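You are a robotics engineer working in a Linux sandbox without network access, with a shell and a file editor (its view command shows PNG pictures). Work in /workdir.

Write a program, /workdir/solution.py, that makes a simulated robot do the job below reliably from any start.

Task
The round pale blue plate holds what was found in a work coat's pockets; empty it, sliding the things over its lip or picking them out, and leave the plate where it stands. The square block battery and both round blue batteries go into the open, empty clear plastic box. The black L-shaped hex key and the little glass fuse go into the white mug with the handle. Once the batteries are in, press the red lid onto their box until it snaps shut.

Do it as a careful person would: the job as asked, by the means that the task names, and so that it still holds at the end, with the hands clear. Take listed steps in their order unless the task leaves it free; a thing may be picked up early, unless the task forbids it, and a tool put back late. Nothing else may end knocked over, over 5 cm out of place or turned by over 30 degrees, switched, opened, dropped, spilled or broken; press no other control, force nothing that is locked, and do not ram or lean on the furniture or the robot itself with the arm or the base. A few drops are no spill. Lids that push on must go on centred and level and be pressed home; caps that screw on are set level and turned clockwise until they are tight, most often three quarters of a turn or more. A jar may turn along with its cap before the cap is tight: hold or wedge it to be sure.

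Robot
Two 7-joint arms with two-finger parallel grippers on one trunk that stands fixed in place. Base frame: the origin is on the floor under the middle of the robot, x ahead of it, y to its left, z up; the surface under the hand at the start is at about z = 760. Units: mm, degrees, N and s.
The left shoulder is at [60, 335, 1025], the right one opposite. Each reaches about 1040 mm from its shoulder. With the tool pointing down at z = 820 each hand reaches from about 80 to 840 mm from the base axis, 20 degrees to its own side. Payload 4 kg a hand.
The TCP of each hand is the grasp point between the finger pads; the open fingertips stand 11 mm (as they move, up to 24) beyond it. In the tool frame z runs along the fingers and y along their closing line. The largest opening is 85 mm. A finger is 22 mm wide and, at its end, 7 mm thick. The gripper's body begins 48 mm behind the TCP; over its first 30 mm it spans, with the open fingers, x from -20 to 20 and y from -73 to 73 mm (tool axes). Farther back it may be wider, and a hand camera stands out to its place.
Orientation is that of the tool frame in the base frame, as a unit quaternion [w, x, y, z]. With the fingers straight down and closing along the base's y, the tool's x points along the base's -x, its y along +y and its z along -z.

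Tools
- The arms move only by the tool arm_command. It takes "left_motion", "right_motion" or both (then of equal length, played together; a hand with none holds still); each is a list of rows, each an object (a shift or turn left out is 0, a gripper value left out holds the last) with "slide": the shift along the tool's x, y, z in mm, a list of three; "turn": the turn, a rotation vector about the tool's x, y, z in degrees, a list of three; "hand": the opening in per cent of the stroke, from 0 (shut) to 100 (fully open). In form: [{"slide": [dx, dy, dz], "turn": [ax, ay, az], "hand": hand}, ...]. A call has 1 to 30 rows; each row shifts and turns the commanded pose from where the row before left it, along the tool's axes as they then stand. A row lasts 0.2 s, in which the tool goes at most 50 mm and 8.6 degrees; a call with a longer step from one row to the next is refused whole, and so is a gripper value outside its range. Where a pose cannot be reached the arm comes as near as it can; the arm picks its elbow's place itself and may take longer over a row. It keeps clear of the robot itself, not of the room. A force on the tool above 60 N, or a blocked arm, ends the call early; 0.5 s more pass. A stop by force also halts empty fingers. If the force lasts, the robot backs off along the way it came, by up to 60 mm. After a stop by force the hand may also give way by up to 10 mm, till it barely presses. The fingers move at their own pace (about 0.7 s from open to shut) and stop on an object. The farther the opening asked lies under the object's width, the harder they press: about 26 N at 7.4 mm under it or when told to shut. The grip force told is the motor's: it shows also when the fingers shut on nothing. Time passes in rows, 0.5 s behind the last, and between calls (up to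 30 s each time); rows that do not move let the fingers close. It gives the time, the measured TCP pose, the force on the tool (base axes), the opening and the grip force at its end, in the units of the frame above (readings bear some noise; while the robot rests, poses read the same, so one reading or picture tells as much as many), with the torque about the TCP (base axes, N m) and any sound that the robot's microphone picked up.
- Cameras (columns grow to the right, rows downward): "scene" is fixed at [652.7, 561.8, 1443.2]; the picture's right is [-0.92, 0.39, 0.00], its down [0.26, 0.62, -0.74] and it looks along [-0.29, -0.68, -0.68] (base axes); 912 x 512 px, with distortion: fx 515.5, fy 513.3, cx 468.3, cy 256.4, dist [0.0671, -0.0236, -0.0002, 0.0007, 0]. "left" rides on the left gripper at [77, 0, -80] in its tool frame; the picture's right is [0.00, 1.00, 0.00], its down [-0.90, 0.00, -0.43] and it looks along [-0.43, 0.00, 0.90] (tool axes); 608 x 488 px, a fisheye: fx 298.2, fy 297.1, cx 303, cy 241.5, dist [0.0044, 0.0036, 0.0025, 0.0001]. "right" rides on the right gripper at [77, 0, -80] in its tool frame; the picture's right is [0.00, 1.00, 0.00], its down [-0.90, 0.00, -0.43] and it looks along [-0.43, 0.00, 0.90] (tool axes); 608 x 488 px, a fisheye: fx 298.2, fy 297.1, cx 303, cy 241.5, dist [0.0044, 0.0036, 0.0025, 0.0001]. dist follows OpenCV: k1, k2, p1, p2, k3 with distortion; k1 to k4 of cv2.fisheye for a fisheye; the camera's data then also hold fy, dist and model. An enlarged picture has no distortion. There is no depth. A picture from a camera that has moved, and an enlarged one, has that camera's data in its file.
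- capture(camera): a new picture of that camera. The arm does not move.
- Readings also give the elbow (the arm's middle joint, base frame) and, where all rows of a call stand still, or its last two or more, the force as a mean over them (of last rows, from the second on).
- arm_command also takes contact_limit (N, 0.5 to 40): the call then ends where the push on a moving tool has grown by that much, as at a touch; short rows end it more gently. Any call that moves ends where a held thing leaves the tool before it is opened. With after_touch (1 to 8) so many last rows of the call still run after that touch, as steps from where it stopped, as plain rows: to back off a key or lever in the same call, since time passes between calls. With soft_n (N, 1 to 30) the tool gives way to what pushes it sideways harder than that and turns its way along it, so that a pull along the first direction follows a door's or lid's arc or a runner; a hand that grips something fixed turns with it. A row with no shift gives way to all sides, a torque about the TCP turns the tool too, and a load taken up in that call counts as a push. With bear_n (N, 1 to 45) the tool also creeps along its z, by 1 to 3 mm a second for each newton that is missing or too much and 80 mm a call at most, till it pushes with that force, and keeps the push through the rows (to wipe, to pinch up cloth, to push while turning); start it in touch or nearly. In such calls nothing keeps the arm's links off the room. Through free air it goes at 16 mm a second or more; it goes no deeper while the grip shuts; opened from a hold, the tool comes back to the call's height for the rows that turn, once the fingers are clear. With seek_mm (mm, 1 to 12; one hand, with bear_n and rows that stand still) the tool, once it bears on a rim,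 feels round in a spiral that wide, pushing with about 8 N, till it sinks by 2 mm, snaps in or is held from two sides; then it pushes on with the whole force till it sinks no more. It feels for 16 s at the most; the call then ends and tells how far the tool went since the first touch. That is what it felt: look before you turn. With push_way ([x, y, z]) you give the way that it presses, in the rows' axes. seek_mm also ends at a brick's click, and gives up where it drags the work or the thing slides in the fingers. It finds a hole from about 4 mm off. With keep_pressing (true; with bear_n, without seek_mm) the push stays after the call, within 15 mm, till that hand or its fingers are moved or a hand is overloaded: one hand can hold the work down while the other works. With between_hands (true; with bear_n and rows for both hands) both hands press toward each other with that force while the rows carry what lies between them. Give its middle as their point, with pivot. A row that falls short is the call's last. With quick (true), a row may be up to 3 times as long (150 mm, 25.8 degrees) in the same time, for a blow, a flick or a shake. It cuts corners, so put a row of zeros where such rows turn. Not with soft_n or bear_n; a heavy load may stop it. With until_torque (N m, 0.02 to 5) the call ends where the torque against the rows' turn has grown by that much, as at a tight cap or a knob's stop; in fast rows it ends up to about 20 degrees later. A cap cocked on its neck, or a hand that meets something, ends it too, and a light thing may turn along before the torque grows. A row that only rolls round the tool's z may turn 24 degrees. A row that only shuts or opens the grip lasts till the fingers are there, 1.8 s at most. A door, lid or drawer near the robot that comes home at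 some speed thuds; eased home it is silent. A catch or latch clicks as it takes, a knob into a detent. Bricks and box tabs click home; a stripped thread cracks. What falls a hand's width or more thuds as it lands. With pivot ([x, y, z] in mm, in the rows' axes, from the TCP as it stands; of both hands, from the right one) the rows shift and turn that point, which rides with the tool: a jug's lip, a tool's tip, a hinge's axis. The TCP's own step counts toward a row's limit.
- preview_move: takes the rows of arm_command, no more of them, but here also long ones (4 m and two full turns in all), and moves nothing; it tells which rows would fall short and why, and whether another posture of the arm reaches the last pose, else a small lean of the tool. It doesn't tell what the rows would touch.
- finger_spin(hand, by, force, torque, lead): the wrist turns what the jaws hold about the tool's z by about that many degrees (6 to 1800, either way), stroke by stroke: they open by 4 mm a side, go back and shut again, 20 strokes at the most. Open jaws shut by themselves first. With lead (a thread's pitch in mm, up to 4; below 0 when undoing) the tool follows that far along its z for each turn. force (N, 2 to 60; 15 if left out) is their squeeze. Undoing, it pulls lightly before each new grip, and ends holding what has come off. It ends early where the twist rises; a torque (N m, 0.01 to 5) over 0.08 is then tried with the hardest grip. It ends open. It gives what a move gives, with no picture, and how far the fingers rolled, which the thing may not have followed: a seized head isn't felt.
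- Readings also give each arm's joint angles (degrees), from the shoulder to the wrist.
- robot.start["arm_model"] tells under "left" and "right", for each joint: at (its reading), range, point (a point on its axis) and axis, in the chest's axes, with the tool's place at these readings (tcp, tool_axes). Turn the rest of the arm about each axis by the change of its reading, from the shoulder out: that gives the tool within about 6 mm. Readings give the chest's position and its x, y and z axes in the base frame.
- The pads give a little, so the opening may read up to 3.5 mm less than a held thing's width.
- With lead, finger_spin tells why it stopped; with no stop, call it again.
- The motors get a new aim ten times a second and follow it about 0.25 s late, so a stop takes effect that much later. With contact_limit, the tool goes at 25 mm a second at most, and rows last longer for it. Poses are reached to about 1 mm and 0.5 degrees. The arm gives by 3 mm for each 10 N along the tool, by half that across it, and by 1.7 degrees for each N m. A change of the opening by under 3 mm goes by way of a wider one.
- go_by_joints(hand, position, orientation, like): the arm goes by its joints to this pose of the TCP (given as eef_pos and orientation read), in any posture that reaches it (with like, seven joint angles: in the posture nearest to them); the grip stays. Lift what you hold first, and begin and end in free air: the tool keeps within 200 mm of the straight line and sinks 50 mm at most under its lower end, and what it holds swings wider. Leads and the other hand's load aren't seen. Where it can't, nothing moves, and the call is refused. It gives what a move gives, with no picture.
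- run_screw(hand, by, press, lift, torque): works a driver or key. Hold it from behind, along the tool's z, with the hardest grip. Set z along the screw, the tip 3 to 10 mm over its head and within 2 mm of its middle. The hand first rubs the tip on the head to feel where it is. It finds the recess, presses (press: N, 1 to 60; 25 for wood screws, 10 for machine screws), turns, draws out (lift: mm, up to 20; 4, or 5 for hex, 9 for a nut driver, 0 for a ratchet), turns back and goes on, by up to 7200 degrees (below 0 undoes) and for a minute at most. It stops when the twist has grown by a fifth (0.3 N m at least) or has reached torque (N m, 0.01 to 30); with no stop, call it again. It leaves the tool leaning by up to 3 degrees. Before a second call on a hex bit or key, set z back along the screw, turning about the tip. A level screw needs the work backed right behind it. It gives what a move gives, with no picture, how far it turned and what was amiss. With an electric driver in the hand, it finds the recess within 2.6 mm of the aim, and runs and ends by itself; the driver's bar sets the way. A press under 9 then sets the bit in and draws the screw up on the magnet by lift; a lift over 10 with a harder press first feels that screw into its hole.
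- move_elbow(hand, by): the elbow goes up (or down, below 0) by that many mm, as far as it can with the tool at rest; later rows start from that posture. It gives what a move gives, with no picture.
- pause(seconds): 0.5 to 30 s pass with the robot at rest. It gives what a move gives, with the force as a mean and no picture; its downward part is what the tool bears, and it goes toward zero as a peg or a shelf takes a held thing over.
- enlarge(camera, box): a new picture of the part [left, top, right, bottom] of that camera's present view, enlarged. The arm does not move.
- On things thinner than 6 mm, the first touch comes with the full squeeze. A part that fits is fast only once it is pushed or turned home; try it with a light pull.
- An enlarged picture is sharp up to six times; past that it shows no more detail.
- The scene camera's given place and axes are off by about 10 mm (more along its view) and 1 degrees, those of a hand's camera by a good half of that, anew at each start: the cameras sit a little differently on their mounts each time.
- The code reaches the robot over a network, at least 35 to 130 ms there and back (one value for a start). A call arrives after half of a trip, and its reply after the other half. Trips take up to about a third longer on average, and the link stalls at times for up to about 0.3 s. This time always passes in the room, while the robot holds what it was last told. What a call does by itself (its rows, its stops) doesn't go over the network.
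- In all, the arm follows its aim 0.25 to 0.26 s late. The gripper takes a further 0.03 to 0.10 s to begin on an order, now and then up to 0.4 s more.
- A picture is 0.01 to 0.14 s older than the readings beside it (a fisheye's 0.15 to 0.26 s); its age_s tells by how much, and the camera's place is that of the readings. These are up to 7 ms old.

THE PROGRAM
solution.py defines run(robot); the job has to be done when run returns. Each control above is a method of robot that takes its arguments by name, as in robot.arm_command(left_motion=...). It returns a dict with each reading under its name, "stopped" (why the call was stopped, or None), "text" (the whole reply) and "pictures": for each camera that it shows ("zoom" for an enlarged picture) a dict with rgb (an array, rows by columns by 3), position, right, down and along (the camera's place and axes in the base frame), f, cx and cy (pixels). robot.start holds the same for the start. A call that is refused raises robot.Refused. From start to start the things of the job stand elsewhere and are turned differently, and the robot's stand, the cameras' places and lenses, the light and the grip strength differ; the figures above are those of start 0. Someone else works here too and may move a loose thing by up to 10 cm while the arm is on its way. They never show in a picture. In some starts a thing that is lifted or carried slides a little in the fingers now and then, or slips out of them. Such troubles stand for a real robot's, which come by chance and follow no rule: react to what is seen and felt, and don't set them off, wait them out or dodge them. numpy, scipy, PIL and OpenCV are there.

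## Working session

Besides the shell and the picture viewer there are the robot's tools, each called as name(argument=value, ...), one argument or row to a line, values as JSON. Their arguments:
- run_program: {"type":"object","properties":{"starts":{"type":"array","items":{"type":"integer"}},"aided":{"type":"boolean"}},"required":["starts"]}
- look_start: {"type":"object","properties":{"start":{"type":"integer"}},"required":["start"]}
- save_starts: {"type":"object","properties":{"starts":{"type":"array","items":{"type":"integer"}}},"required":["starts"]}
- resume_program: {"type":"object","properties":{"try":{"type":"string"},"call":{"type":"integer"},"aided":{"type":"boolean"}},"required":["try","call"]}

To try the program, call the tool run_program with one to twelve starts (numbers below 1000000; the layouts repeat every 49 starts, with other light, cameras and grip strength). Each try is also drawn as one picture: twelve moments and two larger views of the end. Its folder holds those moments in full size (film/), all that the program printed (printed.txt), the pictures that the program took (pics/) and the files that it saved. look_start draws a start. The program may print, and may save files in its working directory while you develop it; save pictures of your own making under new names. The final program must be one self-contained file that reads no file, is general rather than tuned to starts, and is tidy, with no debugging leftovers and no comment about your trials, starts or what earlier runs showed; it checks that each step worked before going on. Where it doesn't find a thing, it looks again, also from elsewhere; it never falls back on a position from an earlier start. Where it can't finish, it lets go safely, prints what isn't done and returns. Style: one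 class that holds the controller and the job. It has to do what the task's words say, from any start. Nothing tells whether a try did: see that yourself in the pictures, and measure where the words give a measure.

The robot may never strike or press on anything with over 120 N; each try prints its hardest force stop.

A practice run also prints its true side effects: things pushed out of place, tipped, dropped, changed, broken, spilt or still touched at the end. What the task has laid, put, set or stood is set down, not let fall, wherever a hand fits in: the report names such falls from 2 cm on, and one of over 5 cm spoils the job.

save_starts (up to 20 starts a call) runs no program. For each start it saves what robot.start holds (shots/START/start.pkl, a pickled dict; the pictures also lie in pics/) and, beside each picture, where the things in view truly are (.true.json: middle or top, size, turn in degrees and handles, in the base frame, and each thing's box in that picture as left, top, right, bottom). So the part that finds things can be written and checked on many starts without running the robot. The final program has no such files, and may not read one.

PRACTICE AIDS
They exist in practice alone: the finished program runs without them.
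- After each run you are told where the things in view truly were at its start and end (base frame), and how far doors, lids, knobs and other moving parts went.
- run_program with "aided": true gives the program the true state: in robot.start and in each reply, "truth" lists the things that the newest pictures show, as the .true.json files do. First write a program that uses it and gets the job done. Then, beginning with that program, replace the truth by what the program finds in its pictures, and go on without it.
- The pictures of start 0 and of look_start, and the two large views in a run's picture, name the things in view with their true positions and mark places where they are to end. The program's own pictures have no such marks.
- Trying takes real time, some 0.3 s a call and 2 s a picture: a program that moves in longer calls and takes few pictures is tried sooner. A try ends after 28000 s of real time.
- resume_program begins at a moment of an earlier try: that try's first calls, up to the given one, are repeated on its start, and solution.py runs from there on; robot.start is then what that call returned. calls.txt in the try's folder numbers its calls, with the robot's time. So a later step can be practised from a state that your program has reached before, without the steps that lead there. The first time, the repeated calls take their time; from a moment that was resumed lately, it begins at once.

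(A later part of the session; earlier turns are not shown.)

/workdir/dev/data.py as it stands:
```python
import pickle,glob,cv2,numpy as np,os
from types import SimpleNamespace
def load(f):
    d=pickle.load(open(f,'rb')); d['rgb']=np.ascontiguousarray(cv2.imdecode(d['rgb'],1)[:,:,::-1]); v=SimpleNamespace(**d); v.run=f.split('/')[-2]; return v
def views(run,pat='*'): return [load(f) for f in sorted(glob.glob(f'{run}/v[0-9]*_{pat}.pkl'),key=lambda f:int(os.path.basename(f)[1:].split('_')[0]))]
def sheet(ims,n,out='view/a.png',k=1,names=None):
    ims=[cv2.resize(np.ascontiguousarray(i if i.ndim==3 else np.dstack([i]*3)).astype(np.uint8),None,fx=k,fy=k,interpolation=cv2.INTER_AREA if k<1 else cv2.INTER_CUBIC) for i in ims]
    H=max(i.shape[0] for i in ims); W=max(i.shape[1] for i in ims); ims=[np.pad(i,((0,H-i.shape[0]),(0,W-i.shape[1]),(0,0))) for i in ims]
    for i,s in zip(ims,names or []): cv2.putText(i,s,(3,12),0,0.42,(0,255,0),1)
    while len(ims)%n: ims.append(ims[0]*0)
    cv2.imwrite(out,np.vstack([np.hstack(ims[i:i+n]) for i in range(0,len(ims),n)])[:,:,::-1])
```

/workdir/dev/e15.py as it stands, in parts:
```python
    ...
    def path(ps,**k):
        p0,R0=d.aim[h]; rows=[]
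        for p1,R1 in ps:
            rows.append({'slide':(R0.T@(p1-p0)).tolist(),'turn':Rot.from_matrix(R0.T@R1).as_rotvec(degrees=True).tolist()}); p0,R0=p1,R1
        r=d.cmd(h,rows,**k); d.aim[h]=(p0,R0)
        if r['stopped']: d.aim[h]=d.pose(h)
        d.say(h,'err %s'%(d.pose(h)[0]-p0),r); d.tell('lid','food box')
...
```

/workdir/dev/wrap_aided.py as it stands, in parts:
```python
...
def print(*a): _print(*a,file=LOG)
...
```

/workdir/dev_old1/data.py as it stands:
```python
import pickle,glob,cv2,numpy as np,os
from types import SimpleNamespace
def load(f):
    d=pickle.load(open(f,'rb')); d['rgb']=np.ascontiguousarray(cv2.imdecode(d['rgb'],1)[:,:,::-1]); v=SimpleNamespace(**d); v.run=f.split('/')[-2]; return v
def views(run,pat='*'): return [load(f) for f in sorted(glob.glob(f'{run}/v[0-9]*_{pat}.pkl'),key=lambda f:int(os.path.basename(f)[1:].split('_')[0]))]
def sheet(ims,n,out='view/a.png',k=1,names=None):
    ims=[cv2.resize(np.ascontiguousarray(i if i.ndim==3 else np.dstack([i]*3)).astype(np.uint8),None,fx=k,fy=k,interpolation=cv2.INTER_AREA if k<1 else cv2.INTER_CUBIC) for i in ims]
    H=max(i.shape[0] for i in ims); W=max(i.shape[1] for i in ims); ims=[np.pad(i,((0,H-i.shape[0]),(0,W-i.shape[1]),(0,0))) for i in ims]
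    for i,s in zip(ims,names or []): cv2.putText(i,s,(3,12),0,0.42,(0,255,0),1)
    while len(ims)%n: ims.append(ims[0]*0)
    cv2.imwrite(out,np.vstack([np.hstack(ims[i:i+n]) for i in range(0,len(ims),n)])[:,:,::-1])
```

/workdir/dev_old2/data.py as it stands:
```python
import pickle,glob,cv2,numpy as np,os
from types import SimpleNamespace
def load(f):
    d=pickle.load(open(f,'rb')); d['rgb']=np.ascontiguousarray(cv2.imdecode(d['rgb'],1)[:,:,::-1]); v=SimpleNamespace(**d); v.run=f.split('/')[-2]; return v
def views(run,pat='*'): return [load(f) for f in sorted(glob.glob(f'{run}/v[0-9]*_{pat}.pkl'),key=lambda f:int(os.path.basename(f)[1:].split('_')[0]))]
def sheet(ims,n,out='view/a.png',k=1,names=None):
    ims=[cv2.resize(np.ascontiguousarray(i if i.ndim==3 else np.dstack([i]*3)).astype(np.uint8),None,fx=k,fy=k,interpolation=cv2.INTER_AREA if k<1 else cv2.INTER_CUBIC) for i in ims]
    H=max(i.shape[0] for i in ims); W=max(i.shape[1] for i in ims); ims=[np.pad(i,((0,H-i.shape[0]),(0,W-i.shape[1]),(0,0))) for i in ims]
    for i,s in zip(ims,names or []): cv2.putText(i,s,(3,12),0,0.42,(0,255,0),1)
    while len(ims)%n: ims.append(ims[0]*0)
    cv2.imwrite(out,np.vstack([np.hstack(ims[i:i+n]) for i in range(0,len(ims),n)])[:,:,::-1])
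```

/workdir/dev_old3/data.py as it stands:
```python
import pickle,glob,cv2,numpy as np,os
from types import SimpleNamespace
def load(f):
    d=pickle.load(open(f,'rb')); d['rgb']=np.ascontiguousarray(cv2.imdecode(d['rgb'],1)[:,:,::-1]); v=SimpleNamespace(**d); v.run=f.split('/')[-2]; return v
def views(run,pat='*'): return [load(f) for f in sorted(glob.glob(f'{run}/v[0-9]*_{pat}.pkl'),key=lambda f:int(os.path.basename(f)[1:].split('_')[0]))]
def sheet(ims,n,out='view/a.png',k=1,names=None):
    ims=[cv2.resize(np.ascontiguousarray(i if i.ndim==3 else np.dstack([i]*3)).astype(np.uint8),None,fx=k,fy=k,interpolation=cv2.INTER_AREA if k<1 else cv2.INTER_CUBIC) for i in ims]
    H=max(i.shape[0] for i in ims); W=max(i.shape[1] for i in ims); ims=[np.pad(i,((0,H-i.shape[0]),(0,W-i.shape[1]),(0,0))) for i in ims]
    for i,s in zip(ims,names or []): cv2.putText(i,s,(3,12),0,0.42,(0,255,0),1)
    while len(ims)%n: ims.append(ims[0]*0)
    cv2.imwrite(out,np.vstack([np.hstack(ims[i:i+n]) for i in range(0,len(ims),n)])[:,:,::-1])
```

run_program(
  starts=[1003,1010,1017,1031,1038,1045,1052,1059,1066,1080,1087,1094],
  aided=true,
)

```text
start 1003: the program ran to its end; ended at 495 s after 343 calls; force stops 0; side effects: none; picture: runs/031_start1003/film.png
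truly, at the start (base frame, mm): block battery middle [379.0, -53.0, 788.0], turned -90.0 degrees; food box middle [440.0, 290.0, 797.0], turned -90.0 degrees; aa battery middle [328.0, 6.0, 771.0], turned -94.0 degrees; aa battery middle [297.0, -32.0, 772.0], turned -88.0 degrees; glass fuse middle [389.0, 17.0, 767.0], turned -90.0 degrees; mug middle [377.0, -218.0, 807.0], turned 90.0 degrees; hex key middle [351.0, -20.0, 767.0], turned 0.0 degrees; lid middle [560.0, -100.0, 778.0], turned -90.0 degrees; black extension lead middle [401.0, 122.0, 765.0]; plate middle [347.0, -18.0, 774.0], turned -90.0 degrees; extension lead coupler middle [482.0, 29.0, 768.0], turned -57.0 degrees; tweezer leaf middle [290.0, 311.0, 767.0], turned to 3.2 degrees (shut 3.0, open 0.0); old toothbrush middle [248.0, 251.0, 771.0], turned -79.0 degrees; bent tweezers middle [295.0, 319.0, 763.0], turned 41.0 degrees; cross bit middle [224.0, 242.0, 775.0], turned 10.0 degrees; extension lead plug middle [523.0, 61.0, 768.0], turned -51.0 degrees
truly, at the end (base frame, mm): food box middle [440.0, 290.0, 796.0], turned -90.0 degrees; glass fuse middle [381.0, -244.0, 770.0], turned -86.0 degrees; mug middle [377.0, -218.0, 807.0], turned 91.0 degrees; hex key middle [372.0, -244.0, 809.0], turned 85.0 degrees; lid middle [440.0, 290.0, 826.0], turned -90.0 degrees; kitchen scale tare button middle [484.0, -345.0, 779.0], slid to -0.0 (shut 0.0, open 2.0); flex bracket middle [336.0, 388.0, 770.0], turned -90.0 degrees; battery bracket middle [339.0, 421.0, 770.0], turned -90.0 degrees; used cotton swab middle [409.0, 437.0, 765.0], turned -69.0 degrees; silicone repair mat middle [368.0, 428.0, 763.0], turned -90.0 degrees; opened phone middle [307.0, 397.0, 767.0], turned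 -90.0 degrees; sensor ribbon middle [311.0, 453.0, 775.0]; screen flex cable middle [294.0, 378.0, 770.0], turned -90.0 degrees; board flex cable middle [293.0, 399.0, 770.0], turned -90.0 degrees; syringe middle [423.0, 477.0, 771.0], turned -4.0 degrees; phone battery middle [295.0, 397.0, 768.0], turned -90.0 degrees
truly, parts that move: tweezer leaf turns from 3 (shut) to 0 (open) degrees: 3.2 at the start, 3.2 to 3.2 on the way, 3.2 at the end; kitchen scale tare button slides from 0 (shut) to 2 (open) mm: -0 at the start, -0 to -0 on the way, -0 at the end; screwdriver swivel cap turns from 0 (shut) to 360 (open) degrees: 0 at the start, 0 to 0 on the way, 0 at the end; syringe plunger slides from 0 (shut) to 42 (open) mm: -0 at the start, -0 to -0 on the way, -0 at the end
Done.

start 1010: the program ran to its end; ended at 396 s after 257 calls; force stops 0; side effects: none; picture: runs/031_start1010/film.png
truly, at the start (base frame, mm): block battery middle [379.0, -53.0, 788.0], turned -90.0 degrees; food box middle [440.0, 290.0, 797.0], turned -90.0 degrees; aa battery middle [328.0, 6.0, 771.0], turned -94.0 degrees; aa battery middle [297.0, -32.0, 772.0], turned -88.0 degrees; glass fuse middle [389.0, 17.0, 767.0], turned -90.0 degrees; mug middle [350.0, -284.0, 807.0], turned -157.0 degrees; hex key middle [351.0, -20.0, 767.0], turned 0.0 degrees; black extension lead middle [401.0, 122.0, 765.0]; extension lead plug middle [523.0, 61.0, 768.0], turned -51.0 degrees; tweezer leaf middle [290.0, 311.0, 767.0], turned to 3.2 degrees (shut 3.0, open 0.0); old toothbrush middle [248.0, 251.0, 771.0], turned -79.0 degrees; bent tweezers middle [295.0, 319.0, 763.0], turned 41.0 degrees; thin black cable middle [273.0, 100.0, 763.0];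 extension lead coupler middle [482.0, 29.0, 768.0], turned -57.0 degrees; precision screwdriver middle [227.0, 184.0, 772.0], turned 10.0 degrees; cross bit middle [224.0, 242.0, 775.0], turned 10.0 degrees
truly, at the end (base frame, mm): food box middle [440.0, 290.0, 796.0], turned -90.0 degrees; aa battery middle [443.0, 312.0, 777.0], turned 0.0 degrees; aa battery middle [443.0, 281.0, 777.0], turned 0.0 degrees; glass fuse middle [374.0, -290.0, 770.0], turned -79.0 degrees; mug middle [350.0, -284.0, 807.0], turned -157.0 degrees; hex key middle [359.0, -286.0, 810.0], turned 78.0 degrees; lid middle [440.0, 290.0, 826.0], turned -90.0 degrees; kitchen scale tare button middle [484.0, -345.0, 779.0], slid to -0.0 (shut 0.0, open 2.0); flex bracket middle [336.0, 388.0, 770.0], turned -90.0 degrees; battery bracket middle [339.0, 421.0, 770.0], turned -90.0 degrees; used cotton swab middle [409.0, 437.0, 765.0], turned -69.0 degrees; silicone repair mat middle [368.0, 428.0, 763.0], turned -90.0 degrees; opened phone middle [307.0, 397.0, 767.0], turned -90.0 degrees; sensor ribbon middle [311.0, 453.0, 775.0]; screen flex cable middle [294.0, 378.0, 770.0], turned -90.0 degrees; board flex cable middle [293.0, 399.0, 770.0], turned -90.0 degrees
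truly, parts that move: tweezer leaf turns from 3 (shut) to 0 (open) degrees: 3.2 at the start, 3.2 to 3.2 on the way, 3.2 at the end; kitchen scale tare button slides from 0 (shut) to 2 (open) mm: -0 at the start, -0 to -0 on the way, -0 at the end; screwdriver swivel cap turns from 0 (shut) to 360 (open) degrees: 0 at the start, 0 to 0 on the way, 0 at the end; syringe plunger slides from 0 (shut) to 42 (open) mm: -0 at the start, -0 to -0 on the way, -0 at the end
Done.

start 1017: the program ran to its end; ended at 383 s after 247 calls; force stops 0; side effects: none; picture: runs/031_start1017/film.png
truly, at the start (base frame, mm): block battery middle [379.0, -53.0, 788.0], turned -90.0 degrees; food box middle [440.0, 290.0, 797.0], turned -90.0 degrees; aa battery middle [328.0, 6.0, 771.0], turned -94.0 degrees; aa battery middle [297.0, -32.0, 772.0], turned -88.0 degrees; glass fuse middle [389.0, 17.0, 767.0], turned -90.0 degrees; mug middle [342.0, -338.0, 807.0], turned -52.0 degrees; hex key middle [351.0, -20.0, 767.0], turned 0.0 degrees; alcohol dispenser middle [640.0, 140.0, 801.0], turned -90.0 degrees; spudger middle [564.0, 362.0, 762.0], turned -81.0 degrees; clean cotton swab middle [623.0, 274.0, 762.0], turned -4.0 degrees; clean cotton swab middle [627.0, 256.0, 762.0], turned -7.0 degrees; black extension lead middle [401.0, 122.0, 765.0]; clean cotton swab middle [630.0, 241.0, 762.0], turned -10.0 degrees; lid middle [560.0, -100.0, 778.0], turned -90.0 degrees; extension lead plug middle [523.0, 61.0, 768.0], turned -51.0 degrees; flex bracket middle [336.0, 388.0, 770.0], turned -90.0 degrees
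truly, at the end (base frame, mm): food box middle [440.0, 290.0, 796.0], turned -90.0 degrees; aa battery middle [443.0, 310.0, 777.0], turned 0.0 degrees; aa battery middle [444.0, 270.0, 777.0], turned 0.0 degrees; glass fuse middle [318.0, -325.0, 770.0], turned -98.0 degrees; mug middle [342.0, -338.0, 807.0], turned -53.0 degrees; hex key middle [330.0, -327.0, 811.0], turned 79.0 degrees; lid middle [440.0, 290.0, 826.0], turned -90.0 degrees; kitchen scale tare button middle [484.0, -345.0, 779.0], slid to -0.0 (shut 0.0, open 2.0); flex bracket middle [336.0, 388.0, 770.0], turned -90.0 degrees; battery bracket middle [338.0, 421.0, 770.0], turned -90.0 degrees; used cotton swab middle [409.0, 437.0, 765.0], turned -69.0 degrees; silicone repair mat middle [368.0, 428.0, 763.0], turned -90.0 degrees; opened phone middle [307.0, 397.0, 767.0], turned -90.0 degrees; sensor ribbon middle [311.0, 453.0, 775.0]; screen flex cable middle [293.0, 378.0, 770.0], turned -90.0 degrees; board flex cable middle [293.0, 399.0, 770.0], turned -90.0 degrees
truly, parts that move: kitchen scale tare button slides from 0 (shut) to 2 (open) mm: -0 at the start, -0 to -0 on the way, -0 at the end; tweezer leaf turns from 3 (shut) to 0 (open) degrees: 3.2 at the start, 3.2 to 3.2 on the way, 3.2 at the end; screwdriver swivel cap turns from 0 (shut) to 360 (open) degrees: 0 at the start, 0 to 0 on the way, 0 at the end; syringe plunger slides from 0 (shut) to 42 (open) mm: -0 at the start, -0 to -0 on the way, -0 at the end
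Done.

start 1031: the program ran to its end; ended at 386 s after 263 calls; force stops 0; side effects: none; picture: runs/031_start1031/film.png
truly, at the start (base frame, mm): block battery middle [429.0, -53.0, 788.0], turned -90.0 degrees; food box middle [490.0, 290.0, 797.0], turned -90.0 degrees; aa battery middle [378.0, 6.0, 771.0], turned -94.0 degrees; aa battery middle [347.0, -32.0, 772.0], turned -88.0 degrees; glass fuse middle [439.0, 17.0, 767.0], turned -90.0 degrees; mug middle [441.0, -323.0, 807.0], turned 81.0 degrees; hex key middle [401.0, -20.0, 767.0], turned 0.0 degrees; plate middle [397.0, -18.0, 774.0], turned -90.0 degrees; old toothbrush middle [298.0, 251.0, 771.0], turned -79.0 degrees; tweezer leaf middle [340.0, 311.0, 767.0], turned to 3.2 degrees (shut 3.0, open 0.0); cross bit middle [274.0, 242.0, 775.0], turned 10.0 degrees; bent tweezers middle [345.0, 319.0, 763.0], turned 41.0 degrees; lid middle [610.0, -100.0, 778.0], turned -90.0 degrees; precision screwdriver middle [277.0, 184.0, 772.0], turned 10.0 degrees; black extension lead middle [451.0, 122.0, 765.0]; screen flex cable middle [344.0, 378.0, 770.0], turned -90.0 degrees
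truly, at the end (base frame, mm): food box middle [490.0, 290.0, 796.0], turned -90.0 degrees; glass fuse middle [441.0, -344.0, 770.0], turned -82.0 degrees; mug middle [441.0, -323.0, 807.0], turned 81.0 degrees; hex key middle [435.0, -346.0, 808.0], turned 84.0 degrees; lid middle [490.0, 290.0, 826.0], turned -90.0 degrees; flex bracket middle [386.0, 388.0, 770.0], turned -90.0 degrees; battery bracket middle [389.0, 421.0, 770.0], turned -90.0 degrees; screen flex cable middle [344.0, 378.0, 770.0], turned -90.0 degrees; board flex cable middle [343.0, 399.0, 770.0], turned -90.0 degrees; sensor ribbon middle [361.0, 453.0, 775.0]; opened phone middle [357.0, 397.0, 767.0], turned -90.0 degrees; phone battery middle [345.0, 397.0, 768.0], turned -90.0 degrees; silicone repair mat middle [418.0, 428.0, 763.0], turned -90.0 degrees; used cotton swab middle [459.0, 437.0, 765.0], turned -69.0 degrees; tweezer leaf middle [340.0, 311.0, 767.0], turned to 3.2 degrees (shut 3.0, open 0.0); charging port plate middle [297.0, 382.0, 769.0], turned -90.0 degrees
truly, parts that move: tweezer leaf turns from 3 (shut) to 0 (open) degrees: 3.2 at the start, 3.2 to 3.2 on the way, 3.2 at the end; kitchen scale tare button slides from 0 (shut) to 2 (open) mm: -0 at the start, -0 to -0 on the way, -0 at the end; screwdriver swivel cap turns from 0 (shut) to 360 (open) degrees: 0 at the start, 0 to 0 on the way, 0 at the end
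Done.

start 1038: the program ran to its end; ended at 393 s after 257 calls; force stops 0; side effects: none; picture: runs/031_start1038/film.png
truly, at the start (base frame, mm): block battery middle [379.0, -53.0, 788.0], turned -90.0 degrees; food box middle [440.0, 290.0, 797.0], turned -90.0 degrees; aa battery middle [328.0, 6.0, 771.0], turned -94.0 degrees; aa battery middle [297.0, -32.0, 772.0], turned -88.0 degrees; glass fuse middle [389.0, 17.0, 767.0], turned -90.0 degrees; mug middle [360.0, -251.0, 807.0], turned -173.0 degrees; hex key middle [351.0, -20.0, 767.0], turned 0.0 degrees; lid middle [560.0, -100.0, 778.0], turned -90.0 degrees; plate middle [347.0, -18.0, 774.0], turned -90.0 degrees; extension lead coupler middle [482.0, 29.0, 768.0], turned -57.0 degrees; tweezer leaf middle [290.0, 311.0, 767.0], turned to 3.2 degrees (shut 3.0, open 0.0); bent tweezers middle [295.0, 319.0, 763.0], turned 41.0 degrees; old toothbrush middle [248.0, 251.0, 771.0], turned -79.0 degrees; black extension lead middle [401.0, 122.0, 765.0]; flex bracket middle [336.0, 388.0, 770.0], turned -90.0 degrees; cross bit middle [224.0, 242.0, 775.0], turned 10.0 degrees
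truly, at the end (base frame, mm): block battery middle [440.0, 251.0, 794.0], turned 0.0 degrees; food box middle [440.0, 290.0, 796.0], turned -90.0 degrees; aa battery middle [444.0, 310.0, 777.0], turned 0.0 degrees; aa battery middle [443.0, 269.0, 777.0], turned 0.0 degrees; glass fuse middle [372.0, -256.0, 770.0], turned -74.0 degrees; mug middle [360.0, -251.0, 807.0], turned -173.0 degrees; hex key middle [375.0, -257.0, 810.0], turned 85.0 degrees; lid middle [440.0, 290.0, 826.0], turned -90.0 degrees; kitchen scale tare button middle [484.0, -345.0, 779.0], slid to -0.0 (shut 0.0, open 2.0); flex bracket middle [336.0, 388.0, 770.0], turned -90.0 degrees; used cotton swab middle [409.0, 437.0, 765.0], turned -69.0 degrees; silicone repair mat middle [368.0, 428.0, 763.0], turned -90.0 degrees; opened phone middle [307.0, 397.0, 767.0], turned -90.0 degrees; sensor ribbon middle [311.0, 453.0, 775.0]; screen flex cable middle [294.0, 378.0, 770.0], turned -90.0 degrees; board flex cable middle [293.0, 399.0, 770.0], turned -90.0 degrees
truly, parts that move: tweezer leaf turns from 3 (shut) to 0 (open) degrees: 3.2 at the start, 3.2 to 3.2 on the way, 3.2 at the end; kitchen scale tare button slides from 0 (shut) to 2 (open) mm: -0 at the start, -0 to -0 on the way, -0 at the end; screwdriver swivel cap turns from 0 (shut) to 360 (open) degrees: 0 at the start, 0 to 0 on the way, 0 at the end; syringe plunger slides from 0 (shut) to 42 (open) mm: -0 at the start, -0 to -0 on the way, -0 at the end
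Done.

start 1045: the program ran to its end; ended at 388 s after 260 calls; force stops 0; side effects: none; picture: runs/031_start1045/film.png
truly, at the start (base frame, mm): block battery middle [379.0, -53.0, 788.0], turned -90.0 degrees; food box middle [455.0, 296.0, 797.0], turned 171.0 degrees; aa battery middle [328.0, 8.0, 771.0], turned -94.0 degrees; aa battery middle [297.0, -32.0, 772.0], turned -88.0 degrees; glass fuse middle [389.0, 17.0, 767.0], turned -90.0 degrees; mug middle [333.0, -325.0, 807.0], turned 27.0 degrees; hex key middle [351.0, -20.0, 767.0], turned 0.0 degrees; lid middle [560.0, -100.0, 778.0], turned -90.0 degrees; black extension lead middle [401.0, 122.0, 765.0]; kitchen scale tare button middle [484.0, -345.0, 779.0], slid to -0.0 (shut 0.0, open 2.0); tweezer leaf middle [290.0, 311.0, 767.0], turned to 3.2 degrees (shut 3.0, open 0.0); old toothbrush middle [248.0, 251.0, 771.0], turned -79.0 degrees; bent tweezers middle [295.0, 319.0, 763.0], turned 41.0 degrees; cross bit middle [224.0, 242.0, 775.0], turned 10.0 degrees; plate middle [347.0, -18.0, 774.0], turned -90.0 degrees; kitchen scale middle [570.0, -290.0, 769.0], turned -90.0 degrees
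truly, at the end (base frame, mm): food box middle [455.0, 296.0, 796.0], turned 171.0 degrees; glass fuse middle [336.0, -341.0, 770.0], turned -100.0 degrees; mug middle [333.0, -325.0, 807.0], turned 27.0 degrees; hex key middle [315.0, -337.0, 811.0], turned 84.0 degrees; lid middle [456.0, 296.0, 827.0], turned -9.0 degrees; kitchen scale tare button middle [484.0, -345.0, 779.0], slid to -0.0 (shut 0.0, open 2.0); flex bracket middle [336.0, 388.0, 770.0], turned -90.0 degrees; battery bracket middle [339.0, 421.0, 770.0], turned -90.0 degrees; used cotton swab middle [409.0, 437.0, 765.0], turned -69.0 degrees; silicone repair mat middle [368.0, 428.0, 763.0], turned -90.0 degrees; opened phone middle [307.0, 397.0, 767.0], turned -90.0 degrees; sensor ribbon middle [311.0, 453.0, 775.0]; screen flex cable middle [294.0, 378.0, 770.0], turned -90.0 degrees; board flex cable middle [293.0, 399.0, 770.0], turned -90.0 degrees; syringe middle [423.0, 477.0, 771.0], turned -4.0 degrees; phone battery middle [295.0, 397.0, 768.0], turned -90.0 degrees
truly, parts that move: kitchen scale tare button slides from 0 (shut) to 2 (open) mm: -0 at the start, -0 to -0 on the way, -0 at the end; tweezer leaf turns from 3 (shut) to 0 (open) degrees: 3.2 at the start, 3.2 to 3.2 on the way, 3.2 at the end; screwdriver swivel cap turns from 0 (shut) to 360 (open) degrees: 0 at the start, 0 to 0 on the way, 0 at the end; syringe plunger slides from 0 (shut) to 42 (open) mm: -0 at the start, -0 to -0 on the way, -0 at the end
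Done.

start 1052: the program ran to its end; ended at 391 s after 254 calls; force stops 0; side effects: none; picture: runs/031_start1052/film.png
truly, at the start (base frame, mm): block battery middle [379.0, -53.0, 788.0], turned -90.0 degrees; food box middle [440.0, 290.0, 797.0], turned -90.0 degrees; aa battery middle [328.0, 6.0, 771.0], turned -94.0 degrees; aa battery middle [297.0, -32.0, 772.0], turned -88.0 degrees; glass fuse middle [389.0, 17.0, 767.0], turned -90.0 degrees; mug middle [377.0, -218.0, 807.0], turned 90.0 degrees; hex key middle [351.0, -20.0, 767.0], turned 0.0 degrees; spudger middle [564.0, 362.0, 762.0], turned -81.0 degrees; flex bracket middle [336.0, 388.0, 770.0], turned -90.0 degrees; used cotton swab middle [409.0, 437.0, 765.0], turned -69.0 degrees; clean cotton swab middle [623.0, 273.0, 762.0], turned -4.0 degrees; tweezer leaf middle [290.0, 311.0, 767.0], turned to 3.2 degrees (shut 3.0, open 0.0); battery bracket middle [339.0, 421.0, 770.0], turned -90.0 degrees; silicone repair mat middle [368.0, 428.0, 763.0], turned -90.0 degrees; clean cotton swab middle [627.0, 256.0, 762.0], turned -7.0 degrees; bent tweezers middle [295.0, 319.0, 763.0], turned 41.0 degrees
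truly, at the end (base frame, mm): food box middle [440.0, 289.0, 796.0], turned -90.0 degrees; aa battery middle [443.0, 310.0, 777.0], turned -1.0 degrees; glass fuse middle [381.0, -244.0, 770.0], turned -87.0 degrees; mug middle [377.0, -218.0, 807.0], turned 91.0 degrees; hex key middle [374.0, -243.0, 809.0], turned 83.0 degrees; lid middle [440.0, 289.0, 826.0], turned -90.0 degrees; kitchen scale tare button middle [484.0, -345.0, 779.0], slid to -0.0 (shut 0.0, open 2.0); flex bracket middle [336.0, 388.0, 770.0], turned -90.0 degrees; battery bracket middle [339.0, 421.0, 770.0], turned -90.0 degrees; used cotton swab middle [409.0, 437.0, 765.0], turned -69.0 degrees; silicone repair mat middle [368.0, 428.0, 763.0], turned -90.0 degrees; opened phone middle [307.0, 397.0, 767.0], turned -90.0 degrees; sensor ribbon middle [311.0, 453.0, 775.0]; screen flex cable middle [294.0, 378.0, 770.0], turned -90.0 degrees; board flex cable middle [293.0, 399.0, 770.0], turned -90.0 degrees; phone battery middle [295.0, 397.0, 768.0], turned -90.0 degrees
truly, parts that move: tweezer leaf turns from 3 (shut) to 0 (open) degrees: 3.2 at the start, 3.2 to 3.2 on the way, 3.2 at the end; kitchen scale tare button slides from 0 (shut) to 2 (open) mm: -0 at the start, -0 to -0 on the way, -0 at the end; screwdriver swivel cap turns from 0 (shut) to 360 (open) degrees: 0 at the start, 0 to 0 on the way, 0 at the end
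Done.

start 1059: the program ran to its end; ended at 387 s after 264 calls; force stops 0; side effects: none; picture: runs/031_start1059/film.png
truly, at the start (base frame, mm): block battery middle [379.0, -53.0, 788.0], turned -90.0 degrees; food box middle [440.0, 290.0, 797.0], turned -90.0 degrees; aa battery middle [328.0, 6.0, 771.0], turned -94.0 degrees; aa battery middle [297.0, -32.0, 772.0], turned -88.0 degrees; glass fuse middle [389.0, 17.0, 767.0], turned -90.0 degrees; mug middle [350.0, -284.0, 807.0], turned -157.0 degrees; hex key middle [351.0, -20.0, 767.0], turned 0.0 degrees; black extension lead middle [401.0, 122.0, 765.0]; tweezer leaf middle [290.0, 311.0, 767.0], turned to 3.2 degrees (shut 3.0, open 0.0); old toothbrush middle [248.0, 251.0, 771.0], turned -79.0 degrees; bent tweezers middle [295.0, 319.0, 763.0], turned 41.0 degrees; extension lead plug middle [523.0, 61.0, 768.0], turned -51.0 degrees; cross bit middle [224.0, 242.0, 775.0], turned 10.0 degrees; precision screwdriver middle [227.0, 184.0, 772.0], turned 10.0 degrees; thin black cable middle [273.0, 100.0, 763.0]; extension lead coupler middle [482.0, 29.0, 768.0], turned -57.0 degrees
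truly, at the end (base frame, mm): food box middle [440.0, 290.0, 796.0], turned -90.0 degrees; aa battery middle [445.0, 317.0, 777.0], turned 0.0 degrees; aa battery middle [443.0, 271.0, 777.0], turned 0.0 degrees; glass fuse middle [368.0, -287.0, 770.0], turned -102.0 degrees; mug middle [352.0, -284.0, 807.0], turned -157.0 degrees; hex key middle [366.0, -286.0, 810.0], turned 77.0 degrees; lid middle [440.0, 290.0, 826.0], turned -90.0 degrees; kitchen scale tare button middle [484.0, -345.0, 779.0], slid to -0.0 (shut 0.0, open 2.0); flex bracket middle [336.0, 388.0, 770.0], turned -90.0 degrees; used cotton swab middle [409.0, 437.0, 765.0], turned -69.0 degrees; silicone repair mat middle [368.0, 428.0, 763.0], turned -90.0 degrees; opened phone middle [307.0, 397.0, 767.0], turned -90.0 degrees; sensor ribbon middle [311.0, 453.0, 775.0]; screen flex cable middle [294.0, 378.0, 770.0], turned -90.0 degrees; board flex cable middle [293.0, 399.0, 770.0], turned -90.0 degrees; syringe middle [423.0, 477.0, 771.0], turned -4.0 degrees
truly, parts that move: tweezer leaf turns from 3 (shut) to 0 (open) degrees: 3.2 at the start, 3.2 to 3.2 on the way, 3.2 at the end; kitchen scale tare button slides from 0 (shut) to 2 (open) mm: -0 at the start, -0 to -0 on the way, -0 at the end; screwdriver swivel cap turns from 0 (shut) to 360 (open) degrees: 0 at the start, 0 to 0 on the way, 0 at the end; syringe plunger slides from 0 (shut) to 42 (open) mm: -0 at the start, -0 to -0 on the way, -0 at the end
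Done.

start 1066: the program ran to its end; ended at 376 s after 250 calls; force stops 0; side effects: none; picture: runs/031_start1066/film.png
truly, at the start (base frame, mm): block battery middle [379.0, -53.0, 788.0], turned -90.0 degrees; food box middle [440.0, 290.0, 797.0], turned -90.0 degrees; aa battery middle [328.0, 6.0, 771.0], turned -94.0 degrees; aa battery middle [297.0, -32.0, 772.0], turned -88.0 degrees; glass fuse middle [389.0, 17.0, 767.0], turned -90.0 degrees; mug middle [342.0, -338.0, 807.0], turned -52.0 degrees; hex key middle [351.0, -20.0, 767.0], turned 0.0 degrees; lid middle [560.0, -100.0, 778.0], turned -90.0 degrees; black extension lead middle [401.0, 122.0, 765.0]; plate middle [347.0, -18.0, 774.0], turned -90.0 degrees; kitchen scale tare button middle [484.0, -345.0, 779.0], slid to -0.0 (shut 0.0, open 2.0); kitchen scale middle [570.0, -290.0, 769.0], turned -90.0 degrees; extension lead coupler middle [482.0, 29.0, 768.0], turned -57.0 degrees; tweezer leaf middle [290.0, 311.0, 767.0], turned to 3.2 degrees (shut 3.0, open 0.0); old toothbrush middle [248.0, 251.0, 771.0], turned -79.0 degrees; extension lead plug middle [523.0, 61.0, 768.0], turned -51.0 degrees
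truly, at the end (base frame, mm): food box middle [440.0, 290.0, 796.0], turned -90.0 degrees; aa battery middle [444.0, 263.0, 777.0], turned 0.0 degrees; glass fuse middle [333.0, -335.0, 770.0], turned -88.0 degrees; mug middle [342.0, -338.0, 807.0], turned -54.0 degrees; hex key middle [326.0, -332.0, 809.0], turned 78.0 degrees; lid middle [440.0, 290.0, 826.0], turned -90.0 degrees; kitchen scale tare button middle [484.0, -345.0, 779.0], slid to -0.0 (shut 0.0, open 2.0); flex bracket middle [336.0, 388.0, 770.0], turned -90.0 degrees; used cotton swab middle [409.0, 437.0, 765.0], turned -69.0 degrees; silicone repair mat middle [368.0, 428.0, 763.0], turned -90.0 degrees; opened phone middle [307.0, 397.0, 767.0], turned -90.0 degrees; sensor ribbon middle [311.0, 453.0, 775.0]; screen flex cable middle [293.0, 378.0, 770.0], turned -90.0 degrees; board flex cable middle [293.0, 399.0, 770.0], turned -90.0 degrees; syringe middle [423.0, 477.0, 771.0], turned -4.0 degrees; phone battery middle [295.0, 397.0, 768.0], turned -90.0 degrees
truly, parts that move: kitchen scale tare button slides from 0 (shut) to 2 (open) mm: -0 at the start, -0 to -0 on the way, -0 at the end; tweezer leaf turns from 3 (shut) to 0 (open) degrees: 3.2 at the start, 3.2 to 3.2 on the way, 3.2 at the end; screwdriver swivel cap turns from 0 (shut) to 360 (open) degrees: 0 at the start, 0 to 0 on the way, 0 at the end; syringe plunger slides from 0 (shut) to 42 (open) mm: -0 at the start, -0 to -0 on the way, -0 at the end
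Done.

start 1080: the program ran to its end; ended at 382 s after 258 calls; force stops 0; side effects: none; picture: runs/031_start1080/film.png
truly, at the start (base frame, mm): block battery middle [429.0, -53.0, 788.0], turned -90.0 degrees; food box middle [490.0, 290.0, 797.0], turned -90.0 degrees; aa battery middle [378.0, 6.0, 771.0], turned -94.0 degrees; aa battery middle [347.0, -32.0, 772.0], turned -88.0 degrees; glass fuse middle [439.0, 17.0, 767.0], turned -90.0 degrees; mug middle [441.0, -323.0, 807.0], turned 81.0 degrees; hex key middle [401.0, -20.0, 767.0], turned 0.0 degrees; black extension lead middle [451.0, 122.0, 765.0]; thin black cable middle [323.0, 100.0, 763.0]; precision screwdriver middle [277.0, 184.0, 772.0], turned 10.0 degrees; old toothbrush middle [298.0, 251.0, 771.0], turned -79.0 degrees; cross bit middle [274.0, 242.0, 775.0], turned 10.0 degrees; screwdriver swivel cap middle [280.0, 117.0, 769.0], turned to 0.0 degrees (shut 0.0, open 360.0); tweezer leaf middle [340.0, 311.0, 767.0], turned to 3.2 degrees (shut 3.0, open 0.0); bent tweezers middle [345.0, 319.0, 763.0], turned 41.0 degrees; extension lead plug middle [573.0, 61.0, 768.0], turned -51.0 degrees
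truly, at the end (base frame, mm): food box middle [490.0, 290.0, 796.0], turned -90.0 degrees; glass fuse middle [438.0, -356.0, 770.0], turned -91.0 degrees; mug middle [441.0, -323.0, 807.0], turned 81.0 degrees; hex key middle [435.0, -352.0, 810.0], turned 82.0 degrees; lid middle [490.0, 290.0, 826.0], turned -90.0 degrees; flex bracket middle [386.0, 388.0, 770.0], turned -90.0 degrees; battery bracket middle [389.0, 421.0, 770.0], turned -90.0 degrees; screen flex cable middle [344.0, 378.0, 770.0], turned -90.0 degrees; board flex cable middle [343.0, 399.0, 770.0], turned -90.0 degrees; sensor ribbon middle [361.0, 453.0, 775.0]; opened phone middle [357.0, 397.0, 767.0], turned -90.0 degrees; phone battery middle [345.0, 397.0, 768.0], turned -90.0 degrees; silicone repair mat middle [418.0, 428.0, 763.0], turned -90.0 degrees; used cotton swab middle [459.0, 437.0, 765.0], turned -69.0 degrees; tweezer leaf middle [340.0, 311.0, 767.0], turned to 3.2 degrees (shut 3.0, open 0.0); charging port plate middle [297.0, 382.0, 769.0], turned -90.0 degrees
truly, parts that move: screwdriver swivel cap turns from 0 (shut) to 360 (open) degrees: 0 at the start, 0 to 0 on the way, 0 at the end; tweezer leaf turns from 3 (shut) to 0 (open) degrees: 3.2 at the start, 3.2 to 3.2 on the way, 3.2 at the end; kitchen scale tare button slides from 0 (shut) to 2 (open) mm: -0 at the start, -0 to -0 on the way, -0 at the end; syringe plunger slides from 0 (shut) to 42 (open) mm: -0 at the start, -0 to -0 on the way, -0 at the end
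Done.

start 1087: the program ran to its end; ended at 396 s after 258 calls; force stops 0; side effects: none; picture: runs/031_start1087/film.png
truly, at the start (base frame, mm): block battery middle [379.0, -53.0, 788.0], turned -90.0 degrees; food box middle [440.0, 290.0, 797.0], turned -90.0 degrees; aa battery middle [328.0, 6.0, 771.0], turned -94.0 degrees; aa battery middle [297.0, -32.0, 772.0], turned -88.0 degrees; glass fuse middle [389.0, 17.0, 767.0], turned -90.0 degrees; mug middle [360.0, -251.0, 807.0], turned -173.0 degrees; hex key middle [351.0, -20.0, 767.0], turned 0.0 degrees; lid middle [560.0, -100.0, 778.0], turned -90.0 degrees; plate middle [347.0, -18.0, 774.0], turned -90.0 degrees; extension lead coupler middle [482.0, 29.0, 768.0], turned -57.0 degrees; extension lead plug middle [523.0, 61.0, 768.0], turned -51.0 degrees; kitchen scale middle [570.0, -290.0, 769.0], turned -90.0 degrees; kitchen scale tare button middle [484.0, -345.0, 779.0], slid to -0.0 (shut 0.0, open 2.0); brown wire middle [229.0, -81.0, 762.0]; white wire middle [222.0, -88.0, 762.0]; black extension lead middle [401.0, 122.0, 765.0]
truly, at the end (base frame, mm): food box middle [441.0, 290.0, 796.0], turned -90.0 degrees; glass fuse middle [367.0, -253.0, 770.0], turned -66.0 degrees; mug middle [360.0, -251.0, 807.0], turned -173.0 degrees; hex key middle [368.0, -256.0, 810.0], turned 67.0 degrees; lid middle [441.0, 290.0, 826.0], turned -90.0 degrees; kitchen scale tare button middle [484.0, -345.0, 779.0], slid to -0.0 (shut 0.0, open 2.0); flex bracket middle [336.0, 388.0, 770.0], turned -90.0 degrees; battery bracket middle [339.0, 421.0, 770.0], turned -90.0 degrees; used cotton swab middle [409.0, 437.0, 765.0], turned -69.0 degrees; silicone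 repair mat middle [368.0, 428.0, 763.0], turned -90.0 degrees; opened phone middle [307.0, 397.0, 767.0], turned -90.0 degrees; sensor ribbon middle [311.0, 453.0, 775.0]; screen flex cable middle [294.0, 378.0, 770.0], turned -90.0 degrees; board flex cable middle [293.0, 399.0, 770.0], turned -90.0 degrees; syringe middle [423.0, 477.0, 771.0], turned -4.0 degrees; phone battery middle [295.0, 397.0, 768.0], turned -90.0 degrees
truly, parts that move: kitchen scale tare button slides from 0 (shut) to 2 (open) mm: -0 at the start, -0 to -0 on the way, -0 at the end; tweezer leaf turns from 3 (shut) to 0 (open) degrees: 3.2 at the start, 3.2 to 3.2 on the way, 3.2 at the end; screwdriver swivel cap turns from 0 (shut) to 360 (open) degrees: 0 at the start, 0 to 0 on the way, 0 at the end; syringe plunger slides from 0 (shut) to 42 (open) mm: -0 at the start, -0 to -0 on the way, -0 at the end
Done.

start 1094: the program ran to its end; ended at 387 s after 264 calls; force stops 0; side effects: none; picture: runs/031_start1094/film.png
truly, at the start (base frame, mm): block battery middle [379.0, -53.0, 788.0], turned -90.0 degrees; food box middle [455.0, 296.0, 797.0], turned 171.0 degrees; aa battery middle [328.0, 8.0, 771.0], turned -94.0 degrees; aa battery middle [297.0, -32.0, 772.0], turned -88.0 degrees; glass fuse middle [389.0, 17.0, 767.0], turned -90.0 degrees; mug middle [333.0, -325.0, 807.0], turned 27.0 degrees; hex key middle [351.0, -20.0, 767.0], turned 0.0 degrees; black extension lead middle [401.0, 122.0, 765.0]; tweezer leaf middle [290.0, 311.0, 767.0], turned to 3.2 degrees (shut 3.0, open 0.0); old toothbrush middle [248.0, 251.0, 771.0], turned -79.0 degrees; bent tweezers middle [295.0, 319.0, 763.0], turned 41.0 degrees; precision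 screwdriver middle [227.0, 184.0, 772.0], turned 10.0 degrees; plate middle [347.0, -18.0, 774.0], turned -90.0 degrees; extension lead plug middle [523.0, 61.0, 768.0], turned -51.0 degrees; thin black cable middle [273.0, 100.0, 763.0]; flex bracket middle [336.0, 388.0, 770.0], turned -90.0 degrees
truly, at the end (base frame, mm): food box middle [456.0, 296.0, 796.0], turned 171.0 degrees; aa battery middle [435.0, 295.0, 777.0], turned -99.0 degrees; aa battery middle [483.0, 289.0, 777.0], turned -99.0 degrees; glass fuse middle [312.0, -336.0, 770.0], turned -80.0 degrees; mug middle [333.0, -325.0, 807.0], turned 27.0 degrees; hex key middle [313.0, -339.0, 808.0], turned 82.0 degrees; lid middle [456.0, 296.0, 826.0], turned -9.0 degrees; kitchen scale tare button middle [484.0, -345.0, 779.0], slid to -0.0 (shut 0.0, open 2.0); flex bracket middle [336.0, 388.0, 770.0], turned -90.0 degrees; battery bracket middle [339.0, 421.0, 770.0], turned -90.0 degrees; used cotton swab middle [409.0, 437.0, 765.0], turned -69.0 degrees; silicone repair mat middle [368.0, 428.0, 763.0], turned -90.0 degrees; opened phone middle [307.0, 397.0, 767.0], turned -90.0 degrees; sensor ribbon middle [311.0, 453.0, 775.0]; screen flex cable middle [294.0, 378.0, 770.0], turned -90.0 degrees; board flex cable middle [293.0, 399.0, 770.0], turned -90.0 degrees
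truly, parts that move: tweezer leaf turns from 3 (shut) to 0 (open) degrees: 3.2 at the start, 3.2 to 3.2 on the way, 3.2 at the end; kitchen scale tare button slides from 0 (shut) to 2 (open) mm: -0 at the start, -0 to -0 on the way, -0 at the end; screwdriver swivel cap turns from 0 (shut) to 360 (open) degrees: 0 at the start, 0 to 0 on the way, 0 at the end; syringe plunger slides from 0 (shut) to 42 (open) mm: -0 at the start, -0 to -0 on the way, -0 at the end
Done.
```

```bash
cd /workdir/runs
for r in 031_*; do echo "== $r $(grep -c '<press_lid\|press_lid<' $r/log.txt) $(grep -E 'lid in hand' $r/log.txt | cut -c15-70) | $(grep 'update.*press_lid' $r/log.txt | sed 's/.*share//' | cut -c1-70| head -1)"; grep -E '^!' $r/log.txt | cut -c1-170; done
```

```text
== 031_start1003 7 [ 0.6 -0.2 -0.5] [-0.1  0.1 -0. ] 2 [865.0, 886.0] |  1.00 moved 0.8 err [-1.2  0.2] -0.3 tilt 0 z [818.0, 835.0]
! lost block [378.9 -54.8 835.1] 17.6 ['pick', 'f']
! pick False
! lost key [315.6 -34.8 810.4] 0.0 ['pick', 'f']
! pick False
! lost lid [563.8 118.5 913. ] 0.3 ['carry', 'lay_lid']
! lay_lid False
! update 48_close_box_l lid False [531.9 -42.  790.8] 98.8 tilt 4.1 share 0.96 moved 163.6 err [-0.2 -1.1] -0.2 tilt 3 z [770.0, 797.0]
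== 031_start1010 7 [-0.7 -0.   0.3] [ 0.  -4.8  0. ] 4 [860.0, 884.0] |  0.95 moved 0.6 err [-1. -0.] 0.1 tilt 0 z [818.0, 835.0]
== 031_start1017 7 [-0.4 -0.5 -0.5] [-0.1  1.1  0.1] 0 [867.0, 885.0] |  1.00 moved 0.8 err [-0.2  0.5] 0.0 tilt 0 z [818.0, 835.0]
== 031_start1031 7 [-1.  -0.4 -0.5] [-0.  -0.8  0. ] 1 [865.0, 884.0] |  1.00 moved 0.6 err [-0.9 -0.7] -0.6 tilt 0 z [818.0, 835.0]
== 031_start1038 7 [0.1 0.  0. ] [-0.  -0.9 -0. ] 0 [866.0, 884.0] |  1.00 moved 0.6 err [-1.5 -0.3] -0.3 tilt 0 z [818.0, 835.0]
== 031_start1045 8 [ 5.2 -0.   1.8] [ 0. -7. -0.] 5 [858.0, 885.0] |  0.98 moved 3.3 err [-1.9  0.2] 0.4 tilt 4 z [816.0, 846.0]
== 031_start1052 7 [-0.7 -0.3 -0.3] [-0.  -0.6  0. ] 1 [865.0, 883.0] |  1.00 moved 0.5 err [-1.2  0.1] -0.5 tilt 0 z [818.0, 835.0]
== 031_start1059 7 [-1.3 -0.2 -0.2] [ 0.  -0.2  0.1] 0 [865.0, 883.0] |  1.00 moved 1.1 err [-0.1 -0.6] -0.0 tilt 0 z [818.0, 836.0]
== 031_start1066 7 [-1.  -0.2 -0.2] [-0.  -1.1  0. ] 0 [865.0, 883.0] |  1.00 moved 0.8 err [-1.   0.1] 0.2 tilt 0 z [818.0, 835.0]
== 031_start1080 7 [-0.2 -0.1 -0.1] [-0.  -1.2 -0. ] 0 [866.0, 883.0] |  1.00 moved 0.6 err [-0.3  0.5] 0.2 tilt 0 z [818.0, 835.0]
== 031_start1087 8 [ 2.2 -0.1  0.2] [ 0.  -7.6  0. ] 3 [860.0, 883.0] |  0.96 moved 2.7 err [-1.7  1.1] -0.1 tilt 4 z [815.0, 845.0]
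== 031_start1094 7 [-1.9  0.1 -0.3] [ 0.  -0.2  0. ] 0 [866.0, 884.0] |  0.98 moved 0.4 err [-1.1 -0.9] -0.0 tilt 0 z [818.0, 835.0]
```

```bash
cd /workdir/runs; grep -B4 -A5 '! lost' 031_start1003/log.txt | cut -c1-150; grep -A1 'locate block\|locate key' 031_start1003/log.txt | grep locate | cut -c1-150
```

```text
  167.6 l settle<pick                [378.6 -53.8 839.7] [91  0  0] w 35.9 g 0.1 Fz -0.5 
  170.0 l lower<pick                 [378.2 -53.7 813.8] [91  0  0] w 35.9 g 0.0 Fz 0.0 
  171.3 l grip<pick                  [378.6 -54.8 814. ] [91  0  0] w 17.6 g 17.4 Fz 0.4 
  172.5 l pick<f                     [378.9 -54.8 835.1] [91  0  0] w 17.6 g 0.1 Fz -0.1 
! lost block [378.9 -54.8 835.1] 17.6 ['pick', 'f']
  173.7 l grip<let_go                [378.4 -53.8 834.6] [91  0  0] w 36.3 g 0.1 Fz -0.1 
  175.0 l pick<f                     [377.5 -54.1 893.9] [91  0  0] w 36.3 g 0.0 Fz -0.2 
! pick False
  175.8 l look_down<look_twice       [377.4 -54.1 915.6] [91  0  0] w 36.3 g 0.1 Fz -1.7 
  176.9 l grip<look_down             [377.4 -54.3 915.6] [91  0  0] w 84.9 g 0.1 Fz -0.6 
--
  307.6 r settle<pick                [314.6 -34.8 800. ] [-178   20    0] w 15.1 g 0.1 Fz 0.4 
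  310.7 r lower<pick                 [315.  -34.6 790.7] [-178   20    0] w 15.1 g 0.1 Fz 0.6 the force on the tool changed by as much as w
  311.6 r grip<pick                  [315.  -34.5 790.9] [-178   20    0] w 5.7 g 19.8 Fz 0.3 
  312.8 r pick<f                     [315.6 -34.8 810.4] [-178   20    0] w 0.0 g 5.5 Fz -0.4 
! lost key [315.6 -34.8 810.4] 0.0 ['pick', 'f']
  313.8 r grip<let_go                [315.7 -34.8 810.4] [-178   20    0] w 15.1 g 0.2 Fz -0.2 
  315.1 r pick<f                     [315.  -35.3 870.3] [-178   20    0] w 15.1 g 0.1 Fz -0.4 
! pick False
  316.1 r look_down<look_twice       [315.  -36.7 916. ] [-178   20    0] w 15.1 g 0.1 Fz 0.0 
  317.4 r grip<look_down             [315.2 -36.6 915.7] [-178   20    0] w 84.7 g 0.2 Fz 0.0 
--
  424.3 l pick_lid<f                 [517.6 -98.  829.9] [90 20  1] w 12.2 g 20.6 Fz -1.2 
# pick_lid True
  425.6 l carry<lay_lid              [516.9 -99.5 915.5] [90 20  1] w 12.2 g 21.0 Fz -0.5 
  427.8 l swing<carry                [563.8 118.5 913. ] [90 18  0] w 0.3 g 17.1 Fz -0.5 the held thing left the tool; the commanded p
! lost lid [563.8 118.5 913. ] 0.3 ['carry', 'lay_lid']
! lay_lid False
  429.3 l grip<look_down             [561.2 111.5 913.2] [90 18  0] w 84.8 g 0.2 Fz -0.4 
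  430.9 l swing<look_down            [563.2 213.6 915.1] [90 20  0] w 84.8 g 0.1 Fz -0.5 
  431.7 l look_down<look_twice       [564.5 212.9 910.7] [90 20  0] w 84.8 g 0.1 Fz -0.6 
  434.3 l swing<look_down            [609.1 138.6 915.2] [90 20  0] w 84.8 g 0.0 Fz 0.1 
# locate block 26 2 [ 31.7 -34.9  28.3] (26, 18, 48) 92 score 665.29 cost 0.1 err [-1.  -0.6] 1.7 tilt 0 z [764.0, 813.0]
# locate block 29 2 [ 30.3 -32.2  28.3] (26, 18, 48) 92 score 669.20 cost 0.1 err [-0.6  0.1] 0.9 tilt 0 z [764.0, 813.0]
# locate key 39 2 [  9.1 -15.6   6.8] (95.0, 36.0, 5.0) 2 score 0.63 cost 0.3 err [-1.4 -0.4] -0.1 tilt 0 z [764.0, 770.0]
# locate key 42 2 [  7.1 -17.4   6.8] (95.0, 36.0, 5.0) 4 score 0.69 cost 0.3 err [-2.8 -0.2] 0.5 tilt 0 z [764.0, 770.0]
```

```bash
cd /workdir; grep -l "job slip" shots/*/pics/*.true.json shots/*/*.true.json start0/pics/*.json 2>/dev/null | head -3; python - <<'E'
import sys; sys.path.insert(0,'dev')
from data import *
import glob
for r in ['030_start20','031_start1003','030_start4']:
    last=None
    for v in views('runs/'+r):
        for x in v.truth:
            if x['name']=='job slip' and x['centre']!=last: print(r,v.tag,x); last=x['centre']
E
ls runs/030_start20/film; grep -n "stopped\|REFUSED\|short\|reach" runs/030_start20/log.txt | head
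```

```text
00_0s.png
01_28s.png
02_71s.png
03_97s.png
04_123s.png
05_155s.png
06_208s.png
07_259s.png
08_330s.png
09_412s.png
10_543s.png
11_648s.png
```

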